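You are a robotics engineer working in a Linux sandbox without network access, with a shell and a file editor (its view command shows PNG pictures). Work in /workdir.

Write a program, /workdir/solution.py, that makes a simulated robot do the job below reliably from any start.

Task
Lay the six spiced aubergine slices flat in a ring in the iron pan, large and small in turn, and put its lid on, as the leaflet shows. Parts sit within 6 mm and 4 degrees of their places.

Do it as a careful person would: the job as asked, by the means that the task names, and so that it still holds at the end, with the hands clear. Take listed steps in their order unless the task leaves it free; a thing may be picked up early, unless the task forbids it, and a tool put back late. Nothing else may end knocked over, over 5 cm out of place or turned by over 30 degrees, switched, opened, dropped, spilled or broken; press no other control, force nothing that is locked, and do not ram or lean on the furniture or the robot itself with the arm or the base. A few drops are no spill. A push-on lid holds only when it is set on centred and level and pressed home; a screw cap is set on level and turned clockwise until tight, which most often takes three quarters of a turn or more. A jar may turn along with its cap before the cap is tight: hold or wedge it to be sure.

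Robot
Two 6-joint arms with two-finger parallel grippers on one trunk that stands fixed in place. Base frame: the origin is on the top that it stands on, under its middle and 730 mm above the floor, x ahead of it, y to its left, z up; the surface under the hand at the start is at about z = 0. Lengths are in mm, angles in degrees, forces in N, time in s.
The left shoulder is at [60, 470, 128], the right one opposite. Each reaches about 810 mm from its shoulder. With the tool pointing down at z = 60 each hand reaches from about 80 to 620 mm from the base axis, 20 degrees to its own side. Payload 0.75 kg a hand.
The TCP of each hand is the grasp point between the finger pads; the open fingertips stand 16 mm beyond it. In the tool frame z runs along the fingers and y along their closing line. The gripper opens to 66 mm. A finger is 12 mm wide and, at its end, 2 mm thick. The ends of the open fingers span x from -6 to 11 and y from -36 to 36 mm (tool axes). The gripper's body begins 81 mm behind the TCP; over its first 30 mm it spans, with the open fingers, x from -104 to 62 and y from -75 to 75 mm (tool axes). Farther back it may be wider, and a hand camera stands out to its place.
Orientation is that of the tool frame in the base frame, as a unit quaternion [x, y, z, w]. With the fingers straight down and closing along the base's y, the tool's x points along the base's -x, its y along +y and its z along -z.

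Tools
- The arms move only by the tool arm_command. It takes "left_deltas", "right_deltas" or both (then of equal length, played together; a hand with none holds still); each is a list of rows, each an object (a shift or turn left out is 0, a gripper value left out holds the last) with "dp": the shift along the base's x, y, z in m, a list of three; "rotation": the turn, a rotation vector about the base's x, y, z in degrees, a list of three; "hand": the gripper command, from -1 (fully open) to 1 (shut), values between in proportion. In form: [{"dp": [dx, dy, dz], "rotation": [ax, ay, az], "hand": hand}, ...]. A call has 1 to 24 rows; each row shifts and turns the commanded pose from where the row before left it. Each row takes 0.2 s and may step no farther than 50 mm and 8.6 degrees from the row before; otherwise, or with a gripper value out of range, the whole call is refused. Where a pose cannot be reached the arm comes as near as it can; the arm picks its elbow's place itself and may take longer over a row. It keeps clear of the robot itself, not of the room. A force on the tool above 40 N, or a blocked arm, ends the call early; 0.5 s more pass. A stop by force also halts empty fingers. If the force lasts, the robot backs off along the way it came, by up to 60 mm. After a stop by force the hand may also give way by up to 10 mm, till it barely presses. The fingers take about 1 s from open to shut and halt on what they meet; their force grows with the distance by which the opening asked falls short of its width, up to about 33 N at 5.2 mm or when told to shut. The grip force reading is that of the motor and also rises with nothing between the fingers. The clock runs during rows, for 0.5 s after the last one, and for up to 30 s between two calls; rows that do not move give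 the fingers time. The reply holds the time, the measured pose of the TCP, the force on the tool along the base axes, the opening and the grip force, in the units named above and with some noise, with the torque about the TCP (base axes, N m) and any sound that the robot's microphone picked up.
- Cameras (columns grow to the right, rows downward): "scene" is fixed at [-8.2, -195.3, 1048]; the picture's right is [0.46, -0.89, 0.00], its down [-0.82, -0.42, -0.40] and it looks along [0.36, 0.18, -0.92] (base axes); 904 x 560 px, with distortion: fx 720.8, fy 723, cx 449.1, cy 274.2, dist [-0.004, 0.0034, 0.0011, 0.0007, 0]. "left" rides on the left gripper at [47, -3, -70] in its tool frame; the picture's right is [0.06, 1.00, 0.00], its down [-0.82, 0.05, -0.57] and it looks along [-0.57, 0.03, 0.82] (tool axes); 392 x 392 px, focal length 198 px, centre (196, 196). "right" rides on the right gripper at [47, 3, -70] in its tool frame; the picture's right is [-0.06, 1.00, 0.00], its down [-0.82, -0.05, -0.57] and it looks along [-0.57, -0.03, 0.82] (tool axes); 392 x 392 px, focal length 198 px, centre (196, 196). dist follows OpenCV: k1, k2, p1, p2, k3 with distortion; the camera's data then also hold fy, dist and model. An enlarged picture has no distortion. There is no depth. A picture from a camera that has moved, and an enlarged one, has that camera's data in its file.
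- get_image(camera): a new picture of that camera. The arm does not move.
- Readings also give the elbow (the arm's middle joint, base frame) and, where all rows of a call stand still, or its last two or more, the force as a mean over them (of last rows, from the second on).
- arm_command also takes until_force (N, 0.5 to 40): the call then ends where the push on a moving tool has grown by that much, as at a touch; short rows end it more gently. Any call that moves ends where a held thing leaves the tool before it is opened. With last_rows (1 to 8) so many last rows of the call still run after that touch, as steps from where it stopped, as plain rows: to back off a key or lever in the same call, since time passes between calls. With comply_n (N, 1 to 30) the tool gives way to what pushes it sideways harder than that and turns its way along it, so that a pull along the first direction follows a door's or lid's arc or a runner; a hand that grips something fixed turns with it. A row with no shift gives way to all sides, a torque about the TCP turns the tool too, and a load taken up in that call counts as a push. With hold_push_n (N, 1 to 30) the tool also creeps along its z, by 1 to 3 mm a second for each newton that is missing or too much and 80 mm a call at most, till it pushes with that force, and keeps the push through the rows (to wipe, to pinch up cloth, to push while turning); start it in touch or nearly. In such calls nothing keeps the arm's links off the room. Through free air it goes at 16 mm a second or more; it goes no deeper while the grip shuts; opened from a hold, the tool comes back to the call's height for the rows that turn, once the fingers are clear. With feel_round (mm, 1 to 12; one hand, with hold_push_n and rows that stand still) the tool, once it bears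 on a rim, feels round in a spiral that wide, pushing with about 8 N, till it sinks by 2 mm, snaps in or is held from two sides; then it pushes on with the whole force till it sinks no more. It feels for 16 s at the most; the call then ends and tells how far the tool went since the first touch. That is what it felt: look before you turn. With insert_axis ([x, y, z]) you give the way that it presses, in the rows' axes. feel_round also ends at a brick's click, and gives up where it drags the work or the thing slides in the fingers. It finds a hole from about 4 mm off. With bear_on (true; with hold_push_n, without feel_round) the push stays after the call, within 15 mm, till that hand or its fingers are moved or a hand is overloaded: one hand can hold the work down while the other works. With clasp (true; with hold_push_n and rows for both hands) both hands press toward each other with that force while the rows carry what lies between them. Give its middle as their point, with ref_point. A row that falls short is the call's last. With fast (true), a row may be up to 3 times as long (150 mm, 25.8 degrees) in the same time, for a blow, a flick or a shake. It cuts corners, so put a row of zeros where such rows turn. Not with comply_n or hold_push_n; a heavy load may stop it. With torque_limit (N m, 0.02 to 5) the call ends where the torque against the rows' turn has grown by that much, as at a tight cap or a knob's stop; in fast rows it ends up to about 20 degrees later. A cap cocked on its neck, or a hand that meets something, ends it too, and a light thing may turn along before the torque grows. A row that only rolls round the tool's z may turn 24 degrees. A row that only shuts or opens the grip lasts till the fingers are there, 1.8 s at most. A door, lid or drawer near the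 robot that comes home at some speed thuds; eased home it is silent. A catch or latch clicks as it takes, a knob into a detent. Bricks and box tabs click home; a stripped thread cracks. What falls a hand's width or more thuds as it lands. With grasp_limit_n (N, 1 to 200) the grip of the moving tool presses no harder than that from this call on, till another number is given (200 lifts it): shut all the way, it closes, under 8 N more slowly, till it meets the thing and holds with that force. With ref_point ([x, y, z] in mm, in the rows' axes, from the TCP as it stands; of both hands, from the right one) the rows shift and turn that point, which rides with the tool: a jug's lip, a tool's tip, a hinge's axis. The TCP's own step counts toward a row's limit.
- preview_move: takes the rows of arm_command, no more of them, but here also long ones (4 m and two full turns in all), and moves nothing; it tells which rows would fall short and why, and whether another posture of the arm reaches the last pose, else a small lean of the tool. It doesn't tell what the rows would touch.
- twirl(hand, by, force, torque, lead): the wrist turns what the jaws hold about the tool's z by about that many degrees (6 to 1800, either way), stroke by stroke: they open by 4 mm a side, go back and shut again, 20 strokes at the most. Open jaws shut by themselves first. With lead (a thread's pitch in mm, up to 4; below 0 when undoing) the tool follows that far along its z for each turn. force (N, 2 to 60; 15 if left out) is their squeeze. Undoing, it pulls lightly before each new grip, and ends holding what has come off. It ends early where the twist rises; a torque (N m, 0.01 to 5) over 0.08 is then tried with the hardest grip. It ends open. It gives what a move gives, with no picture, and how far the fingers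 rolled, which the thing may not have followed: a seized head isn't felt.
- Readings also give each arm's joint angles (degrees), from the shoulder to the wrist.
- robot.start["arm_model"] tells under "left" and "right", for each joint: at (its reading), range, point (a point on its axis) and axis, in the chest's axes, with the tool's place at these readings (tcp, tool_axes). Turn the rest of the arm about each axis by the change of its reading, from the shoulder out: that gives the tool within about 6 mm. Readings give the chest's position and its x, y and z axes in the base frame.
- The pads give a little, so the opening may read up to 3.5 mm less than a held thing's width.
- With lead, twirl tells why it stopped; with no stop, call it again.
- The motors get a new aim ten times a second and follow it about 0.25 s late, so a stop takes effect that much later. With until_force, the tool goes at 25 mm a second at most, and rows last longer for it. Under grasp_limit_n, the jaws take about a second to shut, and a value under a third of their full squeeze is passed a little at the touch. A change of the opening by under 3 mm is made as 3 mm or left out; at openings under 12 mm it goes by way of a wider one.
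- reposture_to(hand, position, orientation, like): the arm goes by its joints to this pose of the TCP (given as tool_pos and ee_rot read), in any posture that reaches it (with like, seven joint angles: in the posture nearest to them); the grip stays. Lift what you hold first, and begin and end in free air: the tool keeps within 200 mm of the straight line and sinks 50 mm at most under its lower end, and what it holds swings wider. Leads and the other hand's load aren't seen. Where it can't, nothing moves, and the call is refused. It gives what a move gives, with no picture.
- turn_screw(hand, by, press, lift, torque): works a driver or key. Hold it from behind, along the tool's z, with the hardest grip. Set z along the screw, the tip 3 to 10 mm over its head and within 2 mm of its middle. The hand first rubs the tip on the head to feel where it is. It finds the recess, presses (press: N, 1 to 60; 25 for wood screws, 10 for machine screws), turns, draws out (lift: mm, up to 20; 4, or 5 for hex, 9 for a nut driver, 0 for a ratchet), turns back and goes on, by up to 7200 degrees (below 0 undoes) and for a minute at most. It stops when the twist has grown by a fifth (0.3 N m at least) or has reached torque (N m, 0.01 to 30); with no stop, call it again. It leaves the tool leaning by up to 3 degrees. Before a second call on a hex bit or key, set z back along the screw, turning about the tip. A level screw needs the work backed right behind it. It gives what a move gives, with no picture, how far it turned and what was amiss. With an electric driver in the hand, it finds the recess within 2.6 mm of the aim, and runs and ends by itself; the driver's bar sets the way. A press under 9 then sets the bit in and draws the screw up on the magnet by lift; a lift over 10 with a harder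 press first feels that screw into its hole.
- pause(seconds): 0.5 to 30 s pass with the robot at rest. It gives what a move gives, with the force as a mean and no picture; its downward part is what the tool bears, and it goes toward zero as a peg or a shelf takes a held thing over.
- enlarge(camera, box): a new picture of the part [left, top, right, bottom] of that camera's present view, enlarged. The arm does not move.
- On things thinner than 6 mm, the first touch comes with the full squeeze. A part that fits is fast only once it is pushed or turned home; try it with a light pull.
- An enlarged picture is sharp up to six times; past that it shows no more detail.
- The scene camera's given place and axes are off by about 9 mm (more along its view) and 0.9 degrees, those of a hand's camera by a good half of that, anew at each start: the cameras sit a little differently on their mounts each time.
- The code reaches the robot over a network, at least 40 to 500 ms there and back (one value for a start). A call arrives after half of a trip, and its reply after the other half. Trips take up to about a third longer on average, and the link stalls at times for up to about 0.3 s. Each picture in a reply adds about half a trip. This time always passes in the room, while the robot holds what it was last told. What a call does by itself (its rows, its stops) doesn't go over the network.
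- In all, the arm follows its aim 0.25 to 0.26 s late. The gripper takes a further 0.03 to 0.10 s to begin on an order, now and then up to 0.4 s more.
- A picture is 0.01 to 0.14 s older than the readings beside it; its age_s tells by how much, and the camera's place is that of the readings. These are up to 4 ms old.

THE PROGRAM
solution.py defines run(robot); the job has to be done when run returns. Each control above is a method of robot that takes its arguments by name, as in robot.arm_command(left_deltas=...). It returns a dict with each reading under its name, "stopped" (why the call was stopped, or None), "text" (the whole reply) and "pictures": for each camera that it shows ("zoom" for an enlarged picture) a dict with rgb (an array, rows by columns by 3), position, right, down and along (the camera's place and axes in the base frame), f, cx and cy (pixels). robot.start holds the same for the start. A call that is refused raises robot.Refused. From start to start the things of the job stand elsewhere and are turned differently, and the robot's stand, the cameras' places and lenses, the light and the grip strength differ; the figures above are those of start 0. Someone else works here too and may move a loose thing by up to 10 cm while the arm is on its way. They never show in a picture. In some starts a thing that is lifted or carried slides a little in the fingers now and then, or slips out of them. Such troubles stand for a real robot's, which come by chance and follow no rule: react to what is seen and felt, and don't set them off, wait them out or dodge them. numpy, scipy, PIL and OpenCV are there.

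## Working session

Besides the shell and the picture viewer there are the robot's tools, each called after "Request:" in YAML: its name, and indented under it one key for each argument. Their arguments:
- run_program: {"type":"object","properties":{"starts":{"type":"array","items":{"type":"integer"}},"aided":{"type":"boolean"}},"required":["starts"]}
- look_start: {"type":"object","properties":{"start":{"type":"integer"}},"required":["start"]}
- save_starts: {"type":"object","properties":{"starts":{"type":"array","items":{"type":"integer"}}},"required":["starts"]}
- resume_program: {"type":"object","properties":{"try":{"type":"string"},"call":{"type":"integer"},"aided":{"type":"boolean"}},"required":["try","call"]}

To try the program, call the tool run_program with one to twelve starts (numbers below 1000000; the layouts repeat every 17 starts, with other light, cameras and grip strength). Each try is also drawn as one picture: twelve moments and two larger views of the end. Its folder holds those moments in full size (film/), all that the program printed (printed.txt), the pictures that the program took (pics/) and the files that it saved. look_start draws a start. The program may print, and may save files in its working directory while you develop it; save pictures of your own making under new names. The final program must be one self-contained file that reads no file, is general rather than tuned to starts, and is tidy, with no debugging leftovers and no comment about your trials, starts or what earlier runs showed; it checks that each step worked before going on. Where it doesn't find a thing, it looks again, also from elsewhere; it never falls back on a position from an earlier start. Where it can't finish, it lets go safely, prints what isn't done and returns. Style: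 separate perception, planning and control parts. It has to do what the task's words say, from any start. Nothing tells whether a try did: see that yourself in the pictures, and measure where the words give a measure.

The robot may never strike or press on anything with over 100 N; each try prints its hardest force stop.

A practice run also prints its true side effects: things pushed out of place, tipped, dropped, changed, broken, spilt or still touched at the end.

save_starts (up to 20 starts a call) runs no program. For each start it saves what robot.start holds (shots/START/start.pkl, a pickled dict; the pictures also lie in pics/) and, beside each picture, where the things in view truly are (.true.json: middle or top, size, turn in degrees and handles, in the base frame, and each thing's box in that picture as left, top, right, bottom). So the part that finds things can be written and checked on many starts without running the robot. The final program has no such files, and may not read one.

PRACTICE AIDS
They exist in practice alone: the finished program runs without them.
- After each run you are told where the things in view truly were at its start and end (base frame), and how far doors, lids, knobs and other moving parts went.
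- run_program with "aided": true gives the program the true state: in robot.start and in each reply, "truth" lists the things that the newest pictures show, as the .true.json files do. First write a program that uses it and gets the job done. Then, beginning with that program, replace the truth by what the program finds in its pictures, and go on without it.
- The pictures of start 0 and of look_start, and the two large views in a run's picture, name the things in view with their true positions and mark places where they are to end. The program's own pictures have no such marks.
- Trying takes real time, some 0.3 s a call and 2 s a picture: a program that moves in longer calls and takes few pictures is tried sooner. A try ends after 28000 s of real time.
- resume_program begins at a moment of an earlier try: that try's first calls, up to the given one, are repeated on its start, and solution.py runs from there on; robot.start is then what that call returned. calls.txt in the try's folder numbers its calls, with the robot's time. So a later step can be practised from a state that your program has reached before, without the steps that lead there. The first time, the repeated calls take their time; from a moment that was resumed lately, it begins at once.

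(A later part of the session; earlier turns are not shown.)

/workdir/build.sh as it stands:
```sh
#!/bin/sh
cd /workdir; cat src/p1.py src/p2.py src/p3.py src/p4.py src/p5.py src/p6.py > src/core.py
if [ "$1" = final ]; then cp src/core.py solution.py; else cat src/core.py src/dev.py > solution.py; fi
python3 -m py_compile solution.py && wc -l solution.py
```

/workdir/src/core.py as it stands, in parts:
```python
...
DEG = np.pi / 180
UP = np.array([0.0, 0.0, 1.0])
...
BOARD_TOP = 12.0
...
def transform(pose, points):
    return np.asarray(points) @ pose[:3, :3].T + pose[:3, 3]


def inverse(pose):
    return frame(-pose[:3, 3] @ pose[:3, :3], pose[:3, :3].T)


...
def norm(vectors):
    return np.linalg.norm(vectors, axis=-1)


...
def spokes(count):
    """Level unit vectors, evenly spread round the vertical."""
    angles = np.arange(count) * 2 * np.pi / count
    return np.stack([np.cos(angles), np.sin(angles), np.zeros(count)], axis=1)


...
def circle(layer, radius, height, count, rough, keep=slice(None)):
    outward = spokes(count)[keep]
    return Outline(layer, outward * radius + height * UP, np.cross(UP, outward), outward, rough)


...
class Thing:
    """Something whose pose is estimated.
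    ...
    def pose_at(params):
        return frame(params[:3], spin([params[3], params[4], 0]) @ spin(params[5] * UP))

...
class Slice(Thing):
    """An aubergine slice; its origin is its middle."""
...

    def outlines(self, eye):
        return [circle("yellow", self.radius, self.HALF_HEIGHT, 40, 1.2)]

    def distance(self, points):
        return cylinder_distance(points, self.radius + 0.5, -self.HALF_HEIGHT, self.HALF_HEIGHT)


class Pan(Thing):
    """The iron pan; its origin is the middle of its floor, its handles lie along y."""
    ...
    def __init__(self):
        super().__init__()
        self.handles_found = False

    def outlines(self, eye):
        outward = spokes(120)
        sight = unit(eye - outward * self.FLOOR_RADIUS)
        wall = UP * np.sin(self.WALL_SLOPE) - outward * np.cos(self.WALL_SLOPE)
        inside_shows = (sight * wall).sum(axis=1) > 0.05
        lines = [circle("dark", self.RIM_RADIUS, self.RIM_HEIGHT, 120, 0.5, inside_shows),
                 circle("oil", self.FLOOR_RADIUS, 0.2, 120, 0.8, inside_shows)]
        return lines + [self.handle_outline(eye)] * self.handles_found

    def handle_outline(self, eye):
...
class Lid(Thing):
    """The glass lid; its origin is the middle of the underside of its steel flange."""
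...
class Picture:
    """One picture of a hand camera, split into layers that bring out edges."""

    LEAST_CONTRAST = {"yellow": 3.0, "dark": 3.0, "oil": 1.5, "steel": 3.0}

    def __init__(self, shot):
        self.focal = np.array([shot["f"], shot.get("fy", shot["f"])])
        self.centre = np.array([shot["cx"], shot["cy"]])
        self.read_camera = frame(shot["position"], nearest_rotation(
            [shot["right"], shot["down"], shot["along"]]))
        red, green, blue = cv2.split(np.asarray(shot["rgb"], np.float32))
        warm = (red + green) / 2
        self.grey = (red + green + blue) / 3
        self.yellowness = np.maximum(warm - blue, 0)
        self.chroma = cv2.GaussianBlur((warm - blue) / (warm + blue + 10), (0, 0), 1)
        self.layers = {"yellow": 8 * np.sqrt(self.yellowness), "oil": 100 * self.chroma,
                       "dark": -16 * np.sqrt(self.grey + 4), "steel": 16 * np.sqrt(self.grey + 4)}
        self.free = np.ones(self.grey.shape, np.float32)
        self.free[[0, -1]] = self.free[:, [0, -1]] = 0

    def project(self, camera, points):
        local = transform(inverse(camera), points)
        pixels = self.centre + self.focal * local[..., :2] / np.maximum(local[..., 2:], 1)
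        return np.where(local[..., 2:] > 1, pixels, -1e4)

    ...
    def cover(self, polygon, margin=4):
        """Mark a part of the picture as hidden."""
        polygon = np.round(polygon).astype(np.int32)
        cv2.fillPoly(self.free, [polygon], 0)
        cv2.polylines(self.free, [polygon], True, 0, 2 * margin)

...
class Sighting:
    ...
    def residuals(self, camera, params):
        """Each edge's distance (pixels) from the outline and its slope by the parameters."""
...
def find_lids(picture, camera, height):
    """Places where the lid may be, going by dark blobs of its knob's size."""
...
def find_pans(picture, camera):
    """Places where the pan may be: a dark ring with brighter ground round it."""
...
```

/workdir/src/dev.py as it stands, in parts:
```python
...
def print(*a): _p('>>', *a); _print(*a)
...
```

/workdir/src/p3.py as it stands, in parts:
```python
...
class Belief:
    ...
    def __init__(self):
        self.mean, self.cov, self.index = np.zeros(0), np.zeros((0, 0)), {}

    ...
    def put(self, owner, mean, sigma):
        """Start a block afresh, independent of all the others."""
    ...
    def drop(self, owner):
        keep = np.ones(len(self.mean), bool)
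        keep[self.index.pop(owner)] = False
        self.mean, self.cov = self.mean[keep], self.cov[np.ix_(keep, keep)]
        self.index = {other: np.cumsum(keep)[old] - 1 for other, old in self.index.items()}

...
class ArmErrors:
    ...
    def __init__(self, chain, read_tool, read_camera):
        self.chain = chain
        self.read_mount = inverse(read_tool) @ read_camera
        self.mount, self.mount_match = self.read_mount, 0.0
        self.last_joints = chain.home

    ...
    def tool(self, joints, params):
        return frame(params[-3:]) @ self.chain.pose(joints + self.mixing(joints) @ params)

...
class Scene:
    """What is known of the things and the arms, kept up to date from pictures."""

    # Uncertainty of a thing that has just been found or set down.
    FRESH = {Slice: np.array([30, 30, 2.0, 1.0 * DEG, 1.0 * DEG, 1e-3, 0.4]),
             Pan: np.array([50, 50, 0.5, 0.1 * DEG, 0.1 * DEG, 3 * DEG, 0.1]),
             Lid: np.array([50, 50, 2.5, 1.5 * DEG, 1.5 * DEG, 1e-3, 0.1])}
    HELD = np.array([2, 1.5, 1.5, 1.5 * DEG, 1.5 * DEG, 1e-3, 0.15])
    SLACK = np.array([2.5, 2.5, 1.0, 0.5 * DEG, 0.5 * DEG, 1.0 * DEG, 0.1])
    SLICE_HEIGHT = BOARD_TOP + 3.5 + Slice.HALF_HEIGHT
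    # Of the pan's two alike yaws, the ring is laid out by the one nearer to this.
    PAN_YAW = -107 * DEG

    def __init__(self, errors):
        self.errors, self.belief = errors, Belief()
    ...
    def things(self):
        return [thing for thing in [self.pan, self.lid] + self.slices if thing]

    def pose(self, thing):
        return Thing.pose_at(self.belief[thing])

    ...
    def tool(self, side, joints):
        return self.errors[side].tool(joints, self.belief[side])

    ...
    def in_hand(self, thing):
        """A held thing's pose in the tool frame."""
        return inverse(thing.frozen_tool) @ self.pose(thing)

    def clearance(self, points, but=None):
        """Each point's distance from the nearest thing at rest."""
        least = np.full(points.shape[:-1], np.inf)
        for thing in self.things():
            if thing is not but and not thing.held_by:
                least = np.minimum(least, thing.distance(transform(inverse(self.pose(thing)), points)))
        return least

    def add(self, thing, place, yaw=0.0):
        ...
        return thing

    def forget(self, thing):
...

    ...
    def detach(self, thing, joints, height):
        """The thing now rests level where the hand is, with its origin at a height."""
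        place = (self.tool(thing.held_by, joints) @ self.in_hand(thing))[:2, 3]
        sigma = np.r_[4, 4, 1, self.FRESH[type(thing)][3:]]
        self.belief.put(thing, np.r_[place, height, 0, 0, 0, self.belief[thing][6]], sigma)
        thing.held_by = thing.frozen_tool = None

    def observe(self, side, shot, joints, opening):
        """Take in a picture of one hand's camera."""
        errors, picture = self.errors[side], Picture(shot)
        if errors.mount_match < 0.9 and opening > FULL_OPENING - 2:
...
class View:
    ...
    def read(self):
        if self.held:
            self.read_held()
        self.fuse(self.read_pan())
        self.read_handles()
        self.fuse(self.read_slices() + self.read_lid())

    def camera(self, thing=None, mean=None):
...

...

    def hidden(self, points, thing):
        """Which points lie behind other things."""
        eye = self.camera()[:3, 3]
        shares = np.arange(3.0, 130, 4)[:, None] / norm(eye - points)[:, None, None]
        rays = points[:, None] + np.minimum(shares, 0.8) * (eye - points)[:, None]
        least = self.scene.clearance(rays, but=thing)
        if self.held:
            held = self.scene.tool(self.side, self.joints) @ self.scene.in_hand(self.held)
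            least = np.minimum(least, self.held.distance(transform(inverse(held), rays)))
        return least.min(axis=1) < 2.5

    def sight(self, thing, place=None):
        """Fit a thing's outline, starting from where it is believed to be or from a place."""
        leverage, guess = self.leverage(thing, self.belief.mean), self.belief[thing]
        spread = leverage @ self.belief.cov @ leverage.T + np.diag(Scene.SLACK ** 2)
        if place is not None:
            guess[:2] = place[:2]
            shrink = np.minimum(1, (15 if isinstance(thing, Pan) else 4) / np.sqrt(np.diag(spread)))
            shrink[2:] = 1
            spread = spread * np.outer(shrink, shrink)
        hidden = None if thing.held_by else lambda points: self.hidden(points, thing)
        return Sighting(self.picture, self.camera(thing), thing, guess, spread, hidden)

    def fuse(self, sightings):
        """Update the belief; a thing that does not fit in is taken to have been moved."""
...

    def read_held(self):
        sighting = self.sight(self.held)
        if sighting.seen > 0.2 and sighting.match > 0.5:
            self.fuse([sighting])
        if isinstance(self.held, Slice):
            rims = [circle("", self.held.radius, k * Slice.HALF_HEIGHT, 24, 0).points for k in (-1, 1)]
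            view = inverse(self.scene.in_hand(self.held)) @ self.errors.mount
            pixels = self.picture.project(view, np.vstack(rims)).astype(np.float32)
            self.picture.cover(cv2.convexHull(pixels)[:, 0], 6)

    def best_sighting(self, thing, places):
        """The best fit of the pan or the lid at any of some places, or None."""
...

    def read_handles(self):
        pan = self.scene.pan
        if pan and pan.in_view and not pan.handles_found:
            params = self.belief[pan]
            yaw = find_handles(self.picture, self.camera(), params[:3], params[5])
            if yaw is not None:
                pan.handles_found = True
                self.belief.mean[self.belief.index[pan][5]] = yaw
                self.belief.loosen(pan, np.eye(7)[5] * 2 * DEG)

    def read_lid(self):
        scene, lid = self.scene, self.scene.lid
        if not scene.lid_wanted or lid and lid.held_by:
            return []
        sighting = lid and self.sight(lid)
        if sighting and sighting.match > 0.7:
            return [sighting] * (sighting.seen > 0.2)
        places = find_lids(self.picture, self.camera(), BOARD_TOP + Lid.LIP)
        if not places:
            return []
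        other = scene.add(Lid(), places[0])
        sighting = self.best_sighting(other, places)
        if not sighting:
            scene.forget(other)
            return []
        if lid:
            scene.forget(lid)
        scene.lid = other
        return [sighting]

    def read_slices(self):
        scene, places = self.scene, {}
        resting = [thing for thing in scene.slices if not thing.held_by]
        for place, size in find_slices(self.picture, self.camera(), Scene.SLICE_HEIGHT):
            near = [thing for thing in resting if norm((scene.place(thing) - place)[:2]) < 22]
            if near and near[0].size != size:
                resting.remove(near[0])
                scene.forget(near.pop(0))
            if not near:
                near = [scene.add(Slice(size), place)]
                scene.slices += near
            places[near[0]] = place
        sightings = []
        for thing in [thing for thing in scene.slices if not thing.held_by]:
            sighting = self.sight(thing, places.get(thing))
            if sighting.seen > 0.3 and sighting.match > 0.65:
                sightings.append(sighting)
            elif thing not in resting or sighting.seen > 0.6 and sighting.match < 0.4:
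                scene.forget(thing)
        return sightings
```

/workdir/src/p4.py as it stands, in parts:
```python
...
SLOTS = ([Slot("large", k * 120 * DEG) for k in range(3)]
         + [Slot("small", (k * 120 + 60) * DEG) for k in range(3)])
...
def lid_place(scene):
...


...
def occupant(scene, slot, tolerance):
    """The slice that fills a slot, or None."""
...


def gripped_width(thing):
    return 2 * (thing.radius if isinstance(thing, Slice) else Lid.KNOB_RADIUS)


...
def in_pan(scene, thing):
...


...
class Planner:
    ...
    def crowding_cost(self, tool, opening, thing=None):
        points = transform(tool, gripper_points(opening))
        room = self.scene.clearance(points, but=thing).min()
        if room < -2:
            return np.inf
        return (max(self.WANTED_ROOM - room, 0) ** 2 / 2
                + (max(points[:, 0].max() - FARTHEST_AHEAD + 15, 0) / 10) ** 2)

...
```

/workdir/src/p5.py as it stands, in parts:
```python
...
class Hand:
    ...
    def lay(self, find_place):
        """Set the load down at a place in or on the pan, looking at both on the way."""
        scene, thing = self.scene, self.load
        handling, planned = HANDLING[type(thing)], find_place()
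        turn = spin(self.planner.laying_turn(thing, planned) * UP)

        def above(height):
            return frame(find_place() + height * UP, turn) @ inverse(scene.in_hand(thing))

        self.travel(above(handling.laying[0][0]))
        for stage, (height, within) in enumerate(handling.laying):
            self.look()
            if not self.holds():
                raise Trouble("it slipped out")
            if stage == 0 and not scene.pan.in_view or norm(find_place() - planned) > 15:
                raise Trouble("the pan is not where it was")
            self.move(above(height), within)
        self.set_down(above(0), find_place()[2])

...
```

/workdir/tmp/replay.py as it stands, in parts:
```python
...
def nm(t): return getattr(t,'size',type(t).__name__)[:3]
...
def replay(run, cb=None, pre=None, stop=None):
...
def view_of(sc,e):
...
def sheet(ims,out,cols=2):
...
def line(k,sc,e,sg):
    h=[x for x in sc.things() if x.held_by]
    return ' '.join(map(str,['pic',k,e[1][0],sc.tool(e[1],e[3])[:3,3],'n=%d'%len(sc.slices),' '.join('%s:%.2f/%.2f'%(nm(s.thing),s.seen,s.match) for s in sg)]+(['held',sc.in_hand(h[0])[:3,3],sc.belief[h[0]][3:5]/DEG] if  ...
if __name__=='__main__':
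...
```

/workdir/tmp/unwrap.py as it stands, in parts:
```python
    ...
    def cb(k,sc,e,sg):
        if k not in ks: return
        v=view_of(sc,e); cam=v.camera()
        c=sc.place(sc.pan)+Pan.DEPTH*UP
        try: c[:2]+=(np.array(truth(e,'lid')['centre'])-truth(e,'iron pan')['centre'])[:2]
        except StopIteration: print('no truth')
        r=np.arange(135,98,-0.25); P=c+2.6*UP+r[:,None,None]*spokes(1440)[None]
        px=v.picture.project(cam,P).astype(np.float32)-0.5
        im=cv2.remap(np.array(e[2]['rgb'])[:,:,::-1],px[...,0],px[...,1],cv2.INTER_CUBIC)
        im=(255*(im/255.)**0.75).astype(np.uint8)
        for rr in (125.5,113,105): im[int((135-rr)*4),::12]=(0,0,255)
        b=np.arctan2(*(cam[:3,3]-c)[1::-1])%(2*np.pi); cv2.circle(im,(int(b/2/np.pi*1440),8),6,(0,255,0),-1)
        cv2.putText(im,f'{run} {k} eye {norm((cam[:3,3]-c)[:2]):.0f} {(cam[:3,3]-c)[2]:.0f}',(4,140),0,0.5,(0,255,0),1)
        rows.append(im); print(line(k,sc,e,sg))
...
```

View /workdir/tmp/a.png

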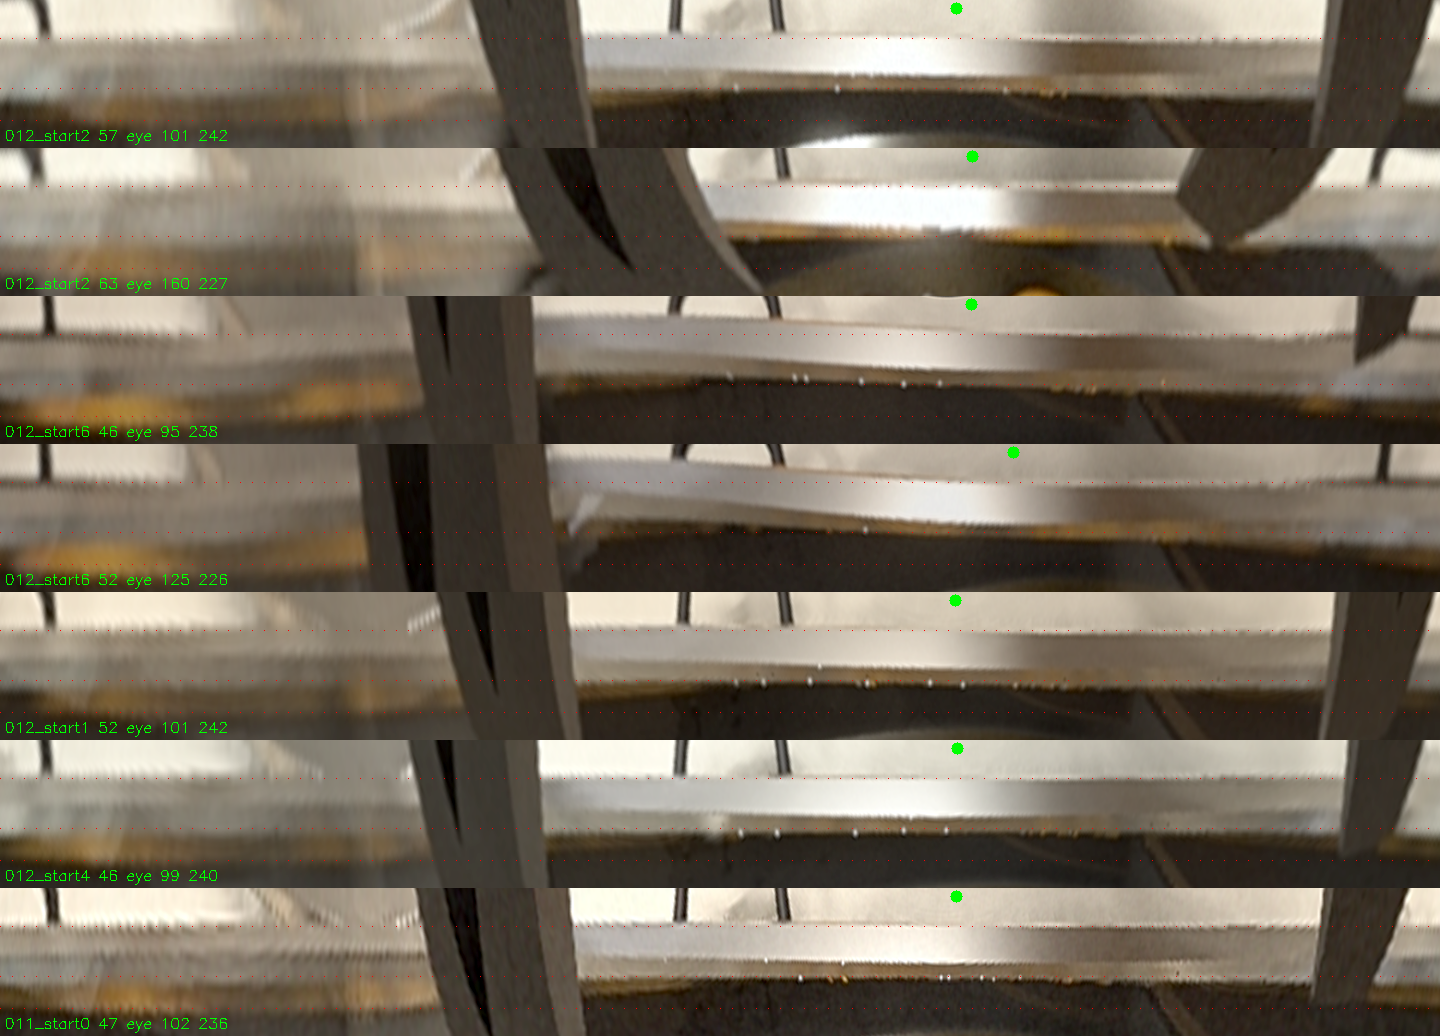

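```bash
cd /workdir && python3 - <<'E'
import re
def sub(f,a,b,n=1):
    s=open(f).read(); assert s.count(a)>=1,(f,a); open(f,'w').write(s.replace(a,b) if n==0 else s.replace(a,b,n))
p2,p3,p4,p5,p6=[f'src/p{i}.py' for i in range(2,7)]
sub(p2,'''        self.handles_found = False

    def outlines''','''        self.handles_found = False
        self.covered = False

    def outlines''')
sub(p2,'''        lines = [circle("dark", self.RIM_RADIUS, self.RIM_HEIGHT, 120, 0.5, inside_shows),
                 circle("oil", self.FLOOR_RADIUS, 0.2, 120, 0.8, inside_shows)]
        return lines + [self.handle_outline(eye)] * self.handles_found
''','''        lines = [circle("oil", self.FLOOR_RADIUS, 0.2, 120, 0.8, inside_shows)]
        if not self.covered:
            lines.append(circle("dark", self.RIM_RADIUS, self.RIM_HEIGHT, 120, 0.5, inside_shows))
        if self.handles_found:
            lines.append(self.handle_outline(eye))
        return lines
''')
sub(p2,'''    def outlines(self, eye):
        side_shows = spokes(48) @ eye > self.KNOB_RADIUS
        return [circle("steel", self.RADIUS, self.FLANGE, 120, 0.5),
                circle("dark", self.KNOB_RADIUS, self.KNOB_TOP, 48, 0.4, ~side_shows),
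                circle("dark", self.KNOB_RADIUS, self.KNOB_BOTTOM, 48, 0.6, side_shows)]
''','''    def __init__(self, on_pan):
        super().__init__()
        self.on_pan = on_pan

    def outlines(self, eye):
        """The black knob shows on light ground, the flange's inner edge on the dark pan."""
        outer = circle("steel", self.RADIUS, self.FLANGE, 120, 0.5)
        if self.on_pan:
            return [outer, circle("dull", self.INNER_RADIUS, self.FLANGE, 120, 0.8)]
        side_shows = spokes(48) @ eye > self.KNOB_RADIUS
        return [outer, circle("dark", self.KNOB_RADIUS, self.KNOB_TOP, 48, 0.4, ~side_shows),
                circle("dark", self.KNOB_RADIUS, self.KNOB_BOTTOM, 48, 0.6, side_shows)]
''')
sub(p2,'"oil": 1.5, "steel": 3.0}','"dull": 3.0, "oil": 1.5, "steel": 3.0}')
sub(p2,'''"steel": 16 * np.sqrt(self.grey + 4)}''','''"steel": 16 * np.sqrt(self.grey + 4),
                       "dull": -16 * np.sqrt(blue + 4)}''')

sub(p3,"Lid: np.array([50, 50, 2.5, 1.5 * DEG, 1.5 * DEG, 1e-3, 0.1])}","Lid: np.array([50, 50, 5.0, 3.0 * DEG, 3.0 * DEG, 1e-3, 0.1])}")
sub(p3,'''    def clearance(self, points, but=None):''','''    def present_pose(self, thing, joints):
        """A thing's pose, given the joint angles of the arm that may be holding it."""
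        if thing.held_by:
            return self.tool(thing.held_by, joints) @ self.in_hand(thing)
        return self.pose(thing)

    def clearance(self, points, but=()):''')
sub(p3,"if thing is not but and not thing.held_by:","if thing not in but and not thing.held_by:")
sub(p3,'''        place = (self.tool(thing.held_by, joints) @ self.in_hand(thing))[:2, 3]
''','''        place = self.present_pose(thing, joints)[:2, 3]
''')
sub(p3,'''        thing.held_by = thing.frozen_tool = None

    def observe''','''        thing.held_by = thing.frozen_tool = None
        if thing is self.lid:
            thing.on_pan = height > Pan.FLOOR + Pan.DEPTH / 2

    def observe''')
sub(p3,'''        if self.held:
            self.read_held()
        self.fuse(self.read_pan())
        self.read_handles()
        self.fuse(self.read_slices() + self.read_lid())
''','''        if isinstance(self.held, Slice):
            self.read_held_slice()
        self.fuse(self.read_lid())
        self.fuse(self.read_pan())
        self.read_handles()
        self.fuse(self.read_slices())
''')
sub(p3,'''    def hidden(self, points, thing):
        """Which points lie behind other things."""''','''    def hidden(self, points, but):
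        """Which points lie behind things other than some."""''')
sub(p3,"self.scene.clearance(rays, but=thing)","self.scene.clearance(rays, but)")
sub(p3,"held = self.scene.tool(self.side, self.joints) @ self.scene.in_hand(self.held)","held = self.scene.present_pose(self.held, self.joints)")
sub(p3,"def sight(self, thing, place=None):","def sight(self, thing, place=None, former=None):")
sub(p3,"(15 if isinstance(thing, Pan) else 4) / np","(4 if isinstance(thing, Slice) else 12) / np")
sub(p3,"lambda points: self.hidden(points, thing)","lambda points: self.hidden(points, (thing, former))")
s=open(p3).read()
a=s.index("    def read_held(self):"); b=s.index("    def read_handles(self):")
s=s[:a]+'''    def read_held_slice(self):
        sighting = self.sight(self.held)
        if sighting.seen > 0.2 and sighting.match > 0.5:
            self.fuse([sighting])
        rims = [circle("", self.held.radius, k * Slice.HALF_HEIGHT, 24, 0).points for k in (-1, 1)]
        view = inverse(self.scene.in_hand(self.held)) @ self.errors.mount
        pixels = self.picture.project(view, np.vstack(rims)).astype(np.float32)
        self.picture.cover(cv2.convexHull(pixels)[:, 0], 6)

    def find_anew(self, former, candidates, yaw=0.0):
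        """The best sighting of some (thing, place), which replaces a former thing, or None."""
        sightings = [self.sight(self.scene.add(thing, place, yaw), place, former)
                     for thing, place in candidates]
        best = max((s for s in sightings if s.seen > 0.3 and s.match > 0.7),
                   key=lambda s: s.match, default=None)
        for sighting in sightings:
            if sighting is not best:
                self.scene.forget(sighting.thing)
        if best and former:
            self.scene.forget(former)
        return best

    def read_pan(self):
        scene, pan = self.scene, self.scene.pan
        if pan and scene.lid:
            apart = scene.present_pose(scene.lid, self.joints)[:3, 3] - scene.place(pan)
            pan.covered = norm(apart[:2]) < Pan.RIM_RADIUS + Lid.INNER_RADIUS
        sighting = pan and self.sight(pan)
        if sighting and sighting.match > 0.65:
            return [sighting] * (sighting.seen > 0.08)
        if pan and pan.covered and not self.held:
            return []
        candidates = [(Pan(), place) for place in find_pans(self.picture, self.camera())]
        sighting = self.find_anew(pan, candidates, self.belief[pan][5] if pan else Scene.PAN_YAW)
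        if not sighting:
            return []
        scene.pan = sighting.thing
        return [sighting]

'''+s[b:]
a=s.index("        places = find_lids(self.picture"); b=s.index("    def read_slices(self):")
s=s[:a]+'''        places = find_lids(self.picture, self.camera(), BOARD_TOP + Lid.LIP)
        candidates = [(Lid(on_pan=False), place) for place in places]
        if scene.pan and scene.pan.covered:
            candidates.append((Lid(on_pan=True), scene.place(scene.pan) + Pan.DEPTH * UP))
        sighting = self.find_anew(lid, candidates)
        if not sighting:
            return []
        scene.lid = sighting.thing
        return [sighting]

'''+s[b:]
open(p3,'w').write(s)
sub(p4,"self.scene.clearance(points, but=thing)","self.scene.clearance(points, but=[thing])")
sub(p4,'''def gripped_width(thing):''','''def pan_confirmed(scene):
    """Whether the last picture showed the pan, or else slices in their slots."""
    placed = [occupant(scene, slot, 8.0) for slot in SLOTS]
    return scene.pan.in_view or sum(thing.in_view for thing in placed if thing) >= 2


def gripped_width(thing):''')
sub(p5,"if stage == 0 and not scene.pan.in_view or","if stage == 0 and not pan_confirmed(scene) or")
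E
./build.sh && cat > tmp/lidchk.py <<'E'
from replay import *
def truth(e,name): return next((t for t in e[6] or [] if name in t['name']),None)
for run in sys.argv[1:]:
    print('==',run); st={'n':0}
    def cb(k,sc,e,sg):
        if not sc.lid_wanted: return
        st['n']+=1
        if st['n']>14: return
        tl,tp=truth(e,'lid'),truth(e,'iron pan')
        tr=(np.array(tl['centre'])-tp['centre']-[0,0,50],tl['tilt']) if tl and tp else ''
        est=(sc.present_pose(sc.lid,e[3])[:3,3]-lid_place(sc),sc.belief[sc.lid][3:5]/DEG) if sc.lid else ''
        print(k,' '.join('%s:%.2f/%.2f'%(nm(s.thing),s.seen,s.match) for s in sg if not isinstance(s.thing,Slice)),'est',*est,'true',*tr)
    replay(run,cb,stop=66)
E
cd tmp && python3 lidchk.py 012_start2 012_start6 012_start1 012_start4 011_start0
```

```text
1572 solution.py
== 012_start2
50 Lid:0.92/0.92 Pan:0.31/0.97 est [  -2.2 -368.4  -40.9] [-0.   0.4] true [   0. -366.  -44.] 0
51 Lid:0.86/0.98 est [  -1.9 -368.3  -40.3] [-0.3  0.6] true [   0. -366.  -44.] 0
52 Lid:0.64/0.95 est [  -2.  -367.6  -40.9] [-0.4  0.6] true [   0. -366.  -44.] 0
53 Lid:0.55/0.98 est [  -2.1 -367.3  -41.7] [-0.4  0.6] true [   0. -366.  -44.] 0
54 Pan:0.22/0.92 est [-0.8  0.5 20.3] [-0.4  0.6] true [ 0.  0. 19.] 0
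55 Pan:0.23/0.76 est [-2.2 -1.3 22.5] [-0.4  0.6] true [ 1. -2. 22.] 4
56 Pan:0.23/0.68 est [ 0.8  2.1 -0.1] [0. 0.] true [4. 0. 0.] 0
57 Pan:0.71/0.68 est [ 0.8  1.9 -0.1] [0. 0.] true [4. 0. 0.] 0
58 Pan:0.23/0.83 est [ 0.9  1.9 -0.1] [0. 0.] true [4. 0. 0.] 0
59 Pan:0.21/0.85 est [ 1.1  2.1 -0.1] [0. 0.] true [4. 0. 0.] 0
60 Pan:0.15/0.85 est [ 1.1  2.1 -0.1] [0. 0.] true [4. 0. 0.] 0
61 Pan:0.56/0.84 est [ 1.2  2.3 -0.1] [0. 0.] true [4. 0. 0.] 0
62  est [ 1.2  2.3 -0.1] [0. 0.] true [4. 0. 0.] 0
63 Pan:0.56/0.86 est [ 1.3  2.  -0.1] [0. 0.] true [4. 0. 0.] 0
== 012_start6
39 Lid:0.91/0.97 Pan:0.09/0.84 est [   7.6 -326.3  -42. ] [-0.4 -0.1] true [   7. -326.  -44.] 0
40 Lid:0.89/0.98 est [   7.7 -326.1  -42. ] [-0.4 -0.1] true [   7. -326.  -44.] 0
41 Lid:0.69/0.91 est [   7.7 -326.   -42.2] [-0.4 -0. ] true [   7. -326.  -44.] 0
42 Lid:0.62/0.93 est [   7.9 -326.1  -42.1] [-0.4  0. ] true [   7. -326.  -44.] 0
43 Pan:0.35/0.72 est [-1.  -0.6 20.8] [-0.4  0. ] true [-1. -1. 20.] 1
44 Pan:0.29/0.73 est [-4.5 -1.6 17.9] [-0.4  0. ] true [-5. -3. 17.] 2
45 Pan:0.30/0.90 est [-5.8  1.5 -0. ] [0. 0.] true [-7. -2.  3.] 2
46 Lid:0.64/0.86 Pan:0.62/0.79 est [-8.7 -1.   1.4] [-2.   3.1] true [-7. -2.  3.] 2
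47  est [-8.7 -1.   1.4] [-2.   3.1] true [-7. -2.  3.] 2
48 Pan:0.10/0.92 est [-8.7 -1.   1.4] [-2.   3.1] true [-7. -2.  3.] 2
49  est [-8.7 -1.   1.4] [-2.   3.1] true [-7. -2.  3.] 2
50 Pan:0.45/0.94 est [-8.7 -0.9  1.3] [-2.   3.1] true [-7. -2.  3.] 2
51  est [-8.7 -0.9  1.3] [-2.   3.1] true [-7. -2.  3.] 2
52 Lid:0.85/0.79 Pan:0.67/0.85 est [-8.5 -1.3  4.4] [-0.5  1.4] true [-7. -2.  3.] 2
== 012_start1
39 Lid:0.74/0.93 Pan:0.23/0.89 est [ -90.8 -279.2  -42.6] [-0.5  0.3] true [ -92. -280.  -44.] 0
40 Lid:0.86/0.97 Pan:0.47/0.94 est [ -90.1 -281.1  -41.9] [-0.7  0.2] true [ -92. -280.  -44.] 0
41 Lid:0.65/0.96 Pan:0.39/0.82 est [ -90.2 -281.1  -42. ] [-0.6  0.1] true [ -92. -280.  -44.] 0
42 Lid:0.57/0.99 Pan:0.38/0.70 est [ -90.  -281.5  -42. ] [-0.5  0.1] true [ -92. -280.  -44.] 0
43 Pan:0.22/1.00 est [ 0.7 -0.9 18.2] [-0.5  0.1] true [ 1. -2. 18.] 1
44 Pan:0.22/1.00 est [-1.1  1.7 18.8] [-0.5  0.1] true [ 0.  0. 19.] 3
45 Pan:0.20/0.94 est [-0.9  4.6 -0. ] [0. 0.] true [-1.  2.  0.] 0
46 Lid:0.86/0.79 Pan:0.63/0.83 est [-1.2  3.7  0.5] [-0.5 -0. ] true [-1.  2.  0.] 0
47 Lid:0.65/0.86 Pan:0.40/0.89 est [-1.   3.6  0.3] [-0.3 -0.1] true [-1.  2.  0.] 0
48 Lid:0.56/0.83 Pan:0.22/0.92 est [-0.9  3.5  0.2] [-0.2 -0.1] true [-1.  2.  0.] 0
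49 Pan:0.23/0.92 est [ 0.8 -0.1 19.9] [-0.2 -0.1] true [ 2. -2. 20.] 0
50 Pan:0.22/1.00 est [-1.7  2.1 18.4] [-0.2 -0.1] true [ 0.  0. 19.] 3
51 Pan:0.21/0.97 est [-0.4  3.9  0.1] [0. 0.] true [1. 1. 0.] 0
52 Pan:0.68/0.80 est [-0.5  3.8  0.1] [0. 0.] true [1. 1. 0.] 0
== 012_start4
39 Lid:0.86/0.93 Pan:0.19/0.90 est [  37.4 -357.   -41.1] [-0.3  0. ] true [  31. -355.  -44.] 0
40 Lid:0.88/0.92 est [  37.8 -356.8  -41.1] [-0.4  0.1] true [  31. -355.  -44.] 0
41 Lid:0.67/0.97 est [  38.3 -356.7  -41. ] [-0.4  0.1] true [  31. -355.  -44.] 0
42 Lid:0.60/1.00 est [  38.4 -356.5  -41.3] [-0.4  0.2] true [  31. -355.  -44.] 0
43 Pan:0.26/0.88 est [-2.5  0.3 20.6] [-0.4  0.2] true [-3.  0. 20.] 0
44 Pan:0.24/0.97 est [ 0.2 -0.  17.2] [-0.4  0.2] true [-1.  0. 17.] 1
45 Pan:0.23/0.89 est [-1.8  1.5 -0. ] [0. 0.] true [-3.  1.  0.] 0
46 Lid:0.70/0.79 Pan:0.68/0.85 est [-5.1  2.3  0.3] [-1.9 -1.2] true [-3.  1.  0.] 0
== 011_start0
40 Lid:0.88/0.95 est [   7.7 -299.8  -42.3] [-0.   0.2] true [   6. -301.  -44.] 0
41 Lid:0.87/0.97 est [   8.  -299.4  -41.8] [-0.   0.2] true [   6. -301.  -44.] 0
42 Lid:0.66/0.95 est [   8.2 -299.4  -41.9] [-0.1  0.2] true [   6. -301.  -44.] 0
43 Lid:0.59/0.99 est [   8.5 -299.3  -41.9] [-0.1  0.1] true [   6. -301.  -44.] 0
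44 Pan:0.25/0.85 est [-2.2 -1.2 20.7] [-0.1  0.1] true [-3. -2. 20.] 0
45 Pan:0.24/0.90 est [-2.3 -0.8 16.5] [-0.1  0.1] true [-2.  0. 16.] 2
46 Pan:0.24/0.82 est [-1.  -2.2 -0.1] [0. 0.] true [ 0. -1.  0.] 0
47 Pan:0.68/0.82 est [-1.2 -2.3 -0.1] [0. 0.] true [ 0. -1.  0.] 0
```

```bash
cd /workdir/tmp && cat > liddraw.py <<'E'
from replay import *
ims=[]
for a in sys.argv[1:]:
    run,ks=a.split(':'); ks=list(map(int,ks.split(',')))
    def cb(k,sc,e,sg):
        if k not in ks: return
        v=view_of(sc,e); s=v.sight(sc.lid)
        r=s.residuals(s.camera,s.params)[0]
        print(run,k,'seen %.2f match %.2f'%(s.seen,s.match),s.params[:3]-lid_place(sc),s.params[3:5]/DEG)
        rad=norm(s.points[:,:2]); 
        for nm_,m in (('outer',rad>120),('inner',rad<120)): print('   ',nm_,m.sum(),'%.2f'%s.clear[m].mean(),'res',np.percentile(r[m],[10,30,50,70,90]))
        Z=3; im=cv2.resize(np.array(e[2]['rgb'])[:,:,::-1].copy(),None,fx=Z,fy=Z,interpolation=cv2.INTER_CUBIC)
        P=v.picture.project(s.camera,transform(Thing.pose_at(s.params),s.points))
        for p,m,c in zip(P,s.marks,s.clear):
            cv2.circle(im,tuple((p*Z).round().astype(int)),1,(255,0,255),-1)
            cv2.circle(im,tuple((m*Z).round().astype(int)),3,(0,255,0) if c else (0,0,255),1)
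        ims.append(im[:760,200:980])
    replay(run,cb,stop=max(ks))
sheet(ims,'a.png')
E
python3 liddraw.py 012_start2:57 012_start1:52 011_start0:47 012_start4:46
```

```text
012_start2 57 seen 0.74 match 0.56 [-0.2 -0.5 -2.7] [ 0.4 -3.7]
    outer 76 0.45 res [-2.2 -0.9 -0.1  1.5  2.5]
    inner 101 0.65 res [-1.8 -0.5  0.4  0.9  1.9]
012_start1 52 seen 0.82 match 0.70 [-1.7  2.1 -1.2] [-1.  -2.2]
    outer 98 0.74 res [-1.2 -0.7 -0.4  0.   1.5]
    inner 99 0.65 res [-2.8  0.1  0.5  0.9  1.7]
011_start0 47 seen 0.81 match 0.71 [-0.6 -0.9 -0.1] [1.1 0.2]
    outer 97 0.79 res [-1.6 -0.9 -0.4  0.1  0.4]
    inner 98 0.62 res [-2.3  0.5  1.   1.3  1.5]
012_start4 46 seen 0.75 match 0.77 [-5.9  2.3  0.3] [-2. -2.]
    outer 99 0.75 res [-1.1 -0.6 -0.3  0.3  1.9]
    inner 82 0.80 res [-1.8 -0.   0.2  0.6  1.2]
```

View /workdir/tmp/a.png

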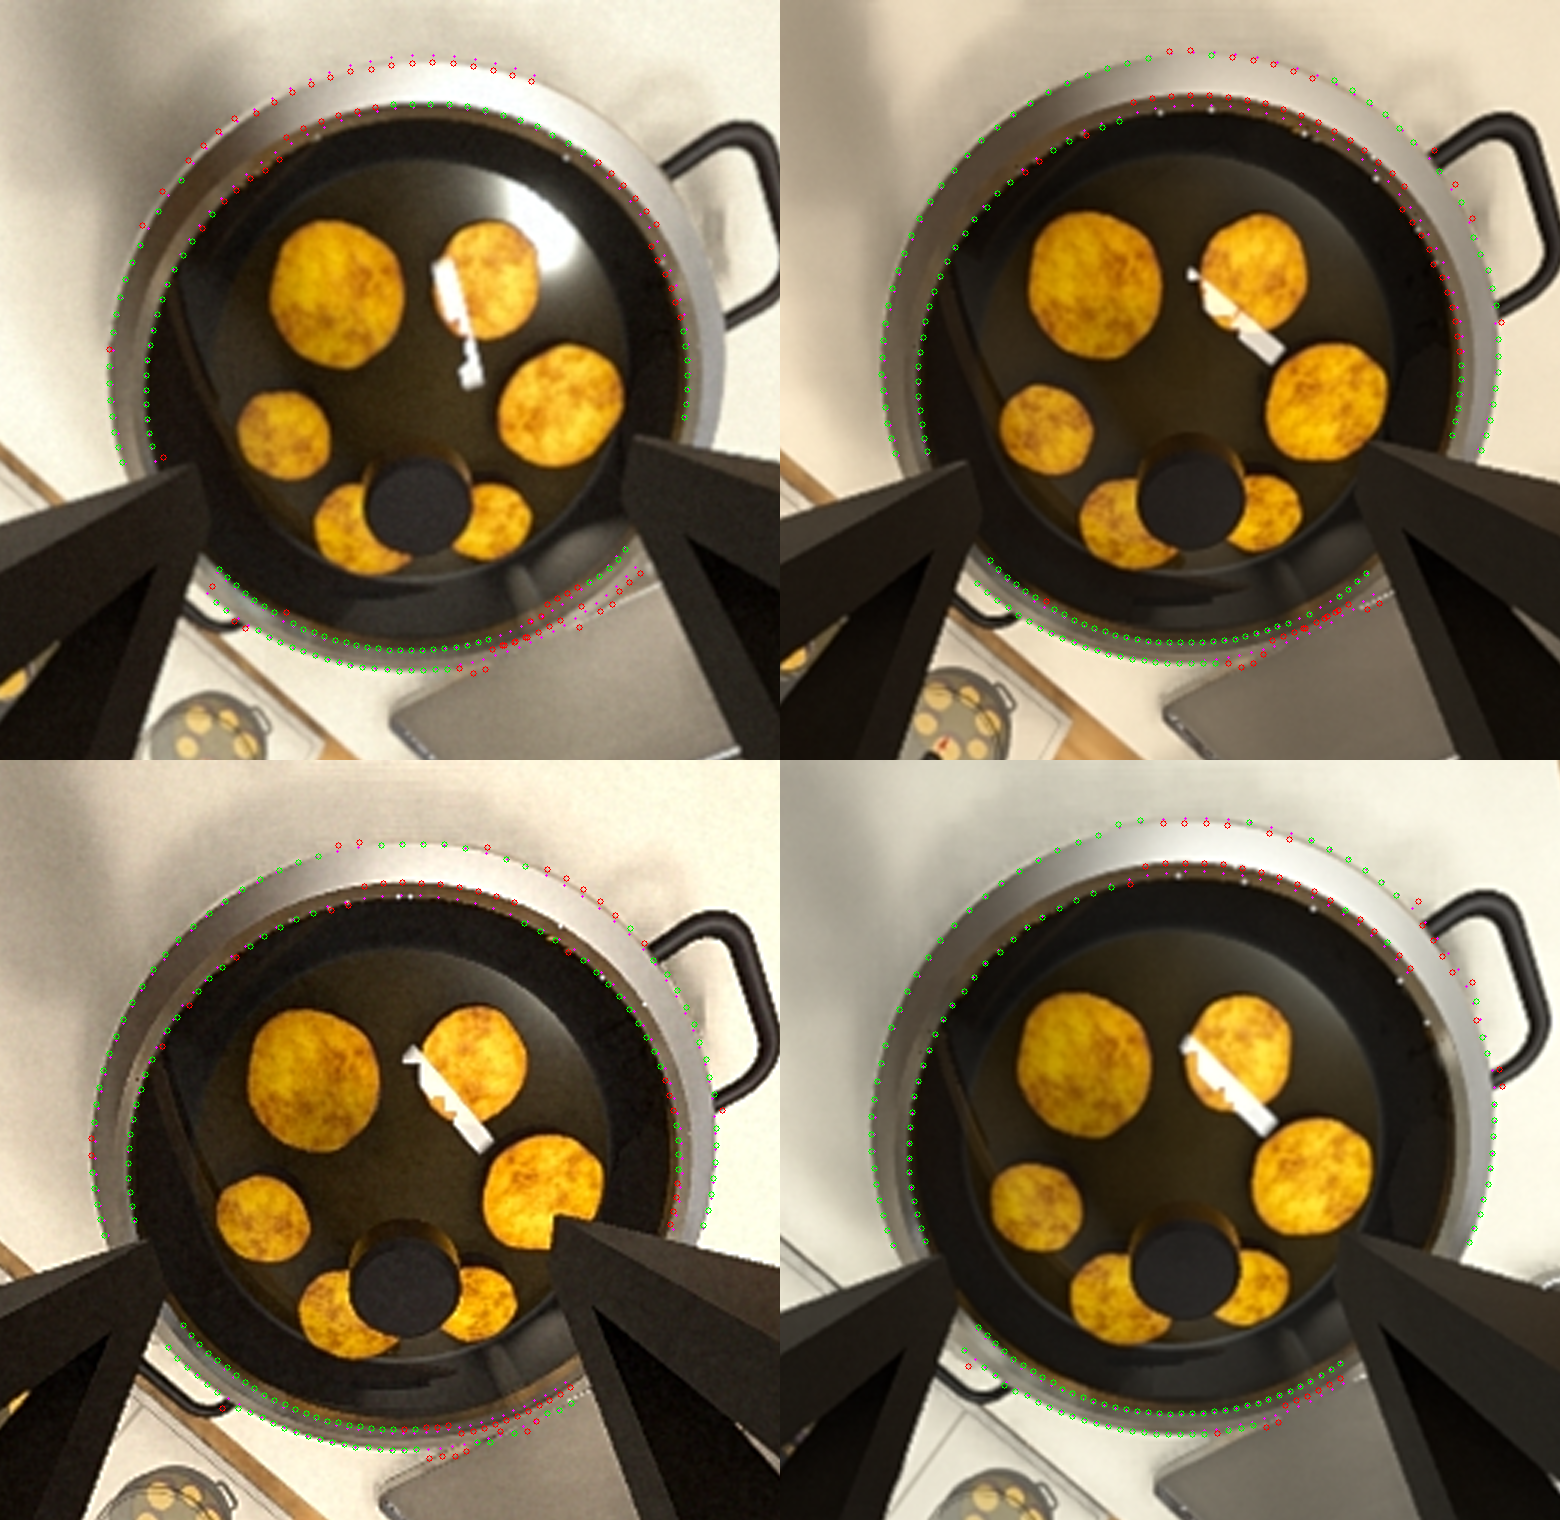

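```bash
cd /workdir && python3 - <<'E'
def sub(f,a,b,n=1):
    s=open(f).read(); assert s.count(a)>=1,(f,a); open(f,'w').write(s.replace(a,b) if n==0 else s.replace(a,b,n))
p3='src/p3.py'
sub(p3,'''        hidden = None if thing.held_by else lambda points: self.hidden(points, (thing, former))
''','''        but = [thing, former] + [self.scene.pan] * (isinstance(thing, Lid) and thing.on_pan)
        hidden = None if thing.held_by else lambda points: self.hidden(points, but)
''')
E
./build.sh; cd tmp; cat > lidvar.py <<'E'
from replay import *
def truth(e,name): return next((t for t in e[6] or [] if name in t['name']),None)
V={'outer':lambda s,eye:[circle("steel",125.5,2.6,120,0.5)],
   'outer.9':lambda s,eye:[circle("steel",125.5,2.6,120,0.9)],
   'both113':lambda s,eye:[circle("steel",125.5,2.6,120,0.7),circle("dull",113,2.6,120,1.5)],
   'both114':lambda s,eye:[circle("steel",125.5,2.6,120,0.7),circle("dull",114,2.0,120,2.0)],
   'both115':lambda s,eye:[circle("steel",125.5,2.6,120,0.7),circle("dull",115,0,120,2.0)],
   'in114':lambda s,eye:[circle("dull",114,2.0,120,2.0)]}
res={v:[] for v in V}; neg={v:[] for v in V}
for run in sys.argv[1:]:
    def cb(k,sc,e,sg):
        if not sc.pan or sum(isinstance(s.thing,Slice) and in_pan(sc,s.thing) for s in sg)<4 or any(t.held_by for t in sc.things()): return
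        tl,tp=truth(e,'lid'),truth(e,'iron pan')
        if not tp: return
        tr=np.array(tl['centre'])-tp['centre']-[0,0,50] if tl else np.array([999,0,0])
        v=view_of(sc,e); out=[]
        if sc.tool(e[1],e[3])[2,3]<150: return
        for name,f in V.items():
            L=Lid(True); L.outlines=f.__get__(L)
            sc.belief.put(L,np.r_[lid_place(sc)+[0,0,1],0,0,0,0],[6,6,0.7,0.3*DEG,0.3*DEG,1e-3,0.1])
            s=v.sight(L,None,sc.lid); sc.belief.drop(L)
            d=(s.params[:3]-lid_place(sc)-tr)[:2]
            if norm(tr)<20: res[name].append([*d,s.match,tl['tilt']]); out.append('%5.1f %5.1f %.2f |'%(*d,s.match))
            else: neg[name].append(s.match)
        if out and k<64: print(run[-6:],k,e[1][0],tr,*out)
    replay(run,cb,stop=75)
for v in V:
    r=np.array(res[v]); f=r[:,3]==0
    print(v,'rms flat %.2f'%np.sqrt((r[f,:2]**2).sum(1).mean()),'max %.1f'%norm(r[f,:2]).max(),'rms tilted %.2f'%np.sqrt((r[~f,:2]**2).sum(1).mean()),'match min %.2f med %.2f'%(r[:,2].min(),np.median(r[:,2])),'neg max %.2f'%max(neg[v]),len(r),len(neg[v]))
E
python3 lidvar.py 012_start2 012_start6 012_start1 012_start4 011_start0
```

```text
1573 solution.pyTraceback (most recent call last):
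  File "/workdir/tmp/lidvar.py", line 26, in <module>
    replay(run,cb,stop=75)
    ~~~~~~^^^^^^^^^^^^^^^^
  File "/workdir/tmp/replay.py", line 25, in replay
    sc.observe(side,shot,joints,opening)
    ~~~~~~~~~~^^^^^^^^^^^^^^^^^^^^^^^^^^
  File "/workdir/src/core.py", line 729, in observe
    View(self, side, joints, picture).read()
    ~~~~~~~~~~~~~~~~~~~~~~~~~~~~~~~~~~~~~~^^
  File "/workdir/src/core.py", line 743, in read
    self.fuse(self.read_lid())
              ~~~~~~~~~~~~~^^
  File "/workdir/src/core.py", line 864, in read_lid
    sighting = lid and self.sight(lid)
                       ~~~~~~~~~~^^^^^
  File "/workdir/src/core.py", line 783, in sight
    but = [thing, former] + [self.scene.pan] * (isinstance(thing, Lid) and thing.on_pan)
                            ~~~~~~~~~~~~~~~~~^~~~~~~~~~~~~~~~~~~~~~~~~~~~~~~~~~~~~~~~~~~
TypeError: can't multiply sequence by non-int of type 'numpy.bool'
```

```bash
cd /workdir && python3 - <<'E'
def sub(f,a,b,n=1):
    s=open(f).read(); assert s.count(a)>=1,(f,a); open(f,'w').write(s.replace(a,b) if n==0 else s.replace(a,b,n))
p3='src/p3.py'
sub(p3,'''        but = [thing, former] + [self.scene.pan] * (isinstance(thing, Lid) and thing.on_pan)
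''','''        but = [thing, former, self.scene.pan if isinstance(thing, Lid) and thing.on_pan else None]
''')
sub(p3,"return [sighting] * (sighting.seen > 0.08)","return [sighting] if sighting.seen > 0.08 else []")
sub(p3,"return [sighting] * (sighting.seen > 0.2)","return [sighting] if sighting.seen > 0.2 else []")
E
./build.sh; cd tmp; python3 lidvar.py 012_start2 012_start6 012_start1 012_start4 011_start0
```

```text
1573 solution.py
start2 57 r [4. 0. 0.]  -0.8   0.2 0.68 |  -0.8   0.1 0.71 |  -1.3  -0.1 0.61 |  -1.4  -0.1 0.67 |  -1.6   0.1 0.69 |  -3.9   0.9 0.76 |
start2 61 r [4. 0. 0.]  -5.2 -14.2 0.42 |  -5.2 -14.0 0.44 |  -1.3  -0.8 0.62 |  -1.1   0.2 0.58 |  -0.9   0.6 0.49 |   1.6   4.5 0.75 |
start2 63 r [4. 0. 0.]   0.9  -2.9 0.45 |   1.0  -2.8 0.49 |  -0.5  -2.5 0.59 |   0.2  -2.6 0.62 |   0.7  -2.8 0.61 |  -3.2   1.3 0.95 |
start6 46 r [-7. -2.  3.]  -3.1   1.5 0.85 |  -3.1   1.4 0.87 |  -4.1   1.2 0.69 |  -4.0   1.3 0.75 |  -3.8   1.5 0.76 |  -4.5   0.2 0.78 |
start6 50 r [-7. -2.  3.]   4.5  -6.0 0.56 |   4.5  -5.5 0.61 |   0.0  -4.0 0.53 |   1.2  -6.4 0.59 |   1.8  -6.3 0.56 |   2.1   2.6 0.84 |
start6 52 r [-7. -2.  3.]  -2.6   1.2 0.84 |  -2.6   1.1 0.87 |  -3.5   0.7 0.73 |  -3.4   1.1 0.79 |  -3.2   1.3 0.84 |  -3.7   0.9 0.95 |
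start6 53 r [-7. -2.  3.]  -2.1   0.5 0.65 |  -2.0   0.5 0.70 |  -1.8   0.9 0.86 |  -1.5   1.2 0.83 |  -1.3   1.6 0.79 |   1.2   3.3 0.99 |
start6 54 r [-7. -2.  3.]  -3.6   0.5 0.80 |  -3.7   0.2 0.80 |  -2.0   2.4 0.62 |  -1.8   3.0 0.66 |  -1.9   2.6 0.70 |   0.7   4.4 0.82 |
start6 59 l [-7. -2.  3.]  -2.3   3.0 0.89 |  -2.4   3.0 0.89 |  -1.2   0.9 0.68 |  -1.0   0.2 0.67 |  -0.7   0.1 0.62 |   1.5  -3.4 0.84 |
start6 61 l [-7. -2.  3.]  -1.3   1.5 0.93 |  -1.4   1.5 0.94 |  -1.6   1.8 0.83 |  -1.5   1.6 0.88 |  -1.4   1.3 0.91 |   4.3   6.4 0.69 |
start6 62 l [-7. -2.  3.]  -3.5   0.4 0.84 |  -3.5   0.4 0.84 |  -2.5   0.7 0.77 |  -2.2   0.5 0.87 |  -2.0   0.3 0.78 |  -1.4  -2.6 0.77 |
start6 63 l [-7. -2.  3.]  -3.1  -0.3 0.97 |  -3.3  -0.2 0.99 |  -1.5   2.8 0.81 |  -2.4   2.1 0.86 |  -2.6   1.9 0.84 |   1.5   4.8 0.85 |
start1 46 r [-1.  2.  0.]  -0.8   1.8 0.81 |  -0.7   1.8 0.82 |  -0.9   1.6 0.79 |  -1.2   1.5 0.76 |  -1.2   1.6 0.78 |  -1.9   1.7 0.66 |
start1 47 r [-1.  2.  0.]   0.4   1.1 0.89 |   0.5   1.2 0.89 |   0.1   1.1 0.90 |   0.5   1.3 0.78 |   0.4   1.2 0.83 |   1.5   2.5 0.85 |
start1 52 r [1. 1. 0.]  -1.5   1.1 0.81 |  -1.3   1.1 0.82 |  -0.9   1.2 0.85 |  -2.1   1.0 0.76 |  -2.1   0.8 0.80 |  -2.3   1.5 0.60 |
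start4 46 r [-3.  1.  0.]  -0.8   0.6 0.80 |  -0.9   0.5 0.83 |  -2.0   0.4 0.70 |  -1.8   0.6 0.80 |  -1.6   0.5 0.82 |  -2.6  -0.1 0.86 |
start0 47 r [ 0. -1.  0.]  -1.1   0.3 0.85 |  -1.0   0.4 0.86 |  -1.3   0.2 0.73 |  -1.8   0.3 0.77 |  -1.7   0.3 0.76 |  -1.2   1.1 0.68 |
outer rms flat 5.61 max 15.1 rms tilted 3.54 match min 0.36 med 0.84 neg max 0.98 27 26
outer.9 rms flat 5.44 max 15.0 rms tilted 3.51 match min 0.44 med 0.86 neg max 0.98 27 26
both113 rms flat 2.26 max 4.9 rms tilted 2.90 match min 0.53 med 0.73 neg max 0.50 27 26
both114 rms flat 2.34 max 4.9 rms tilted 3.08 match min 0.58 med 0.77 neg max 0.52 27 26
both115 rms flat 2.27 max 4.5 rms tilted 3.01 match min 0.49 med 0.79 neg max 0.54 27 26
in114 rms flat 3.43 max 7.3 rms tilted 4.47 match min 0.50 med 0.82 neg max 1.00 27 26
```

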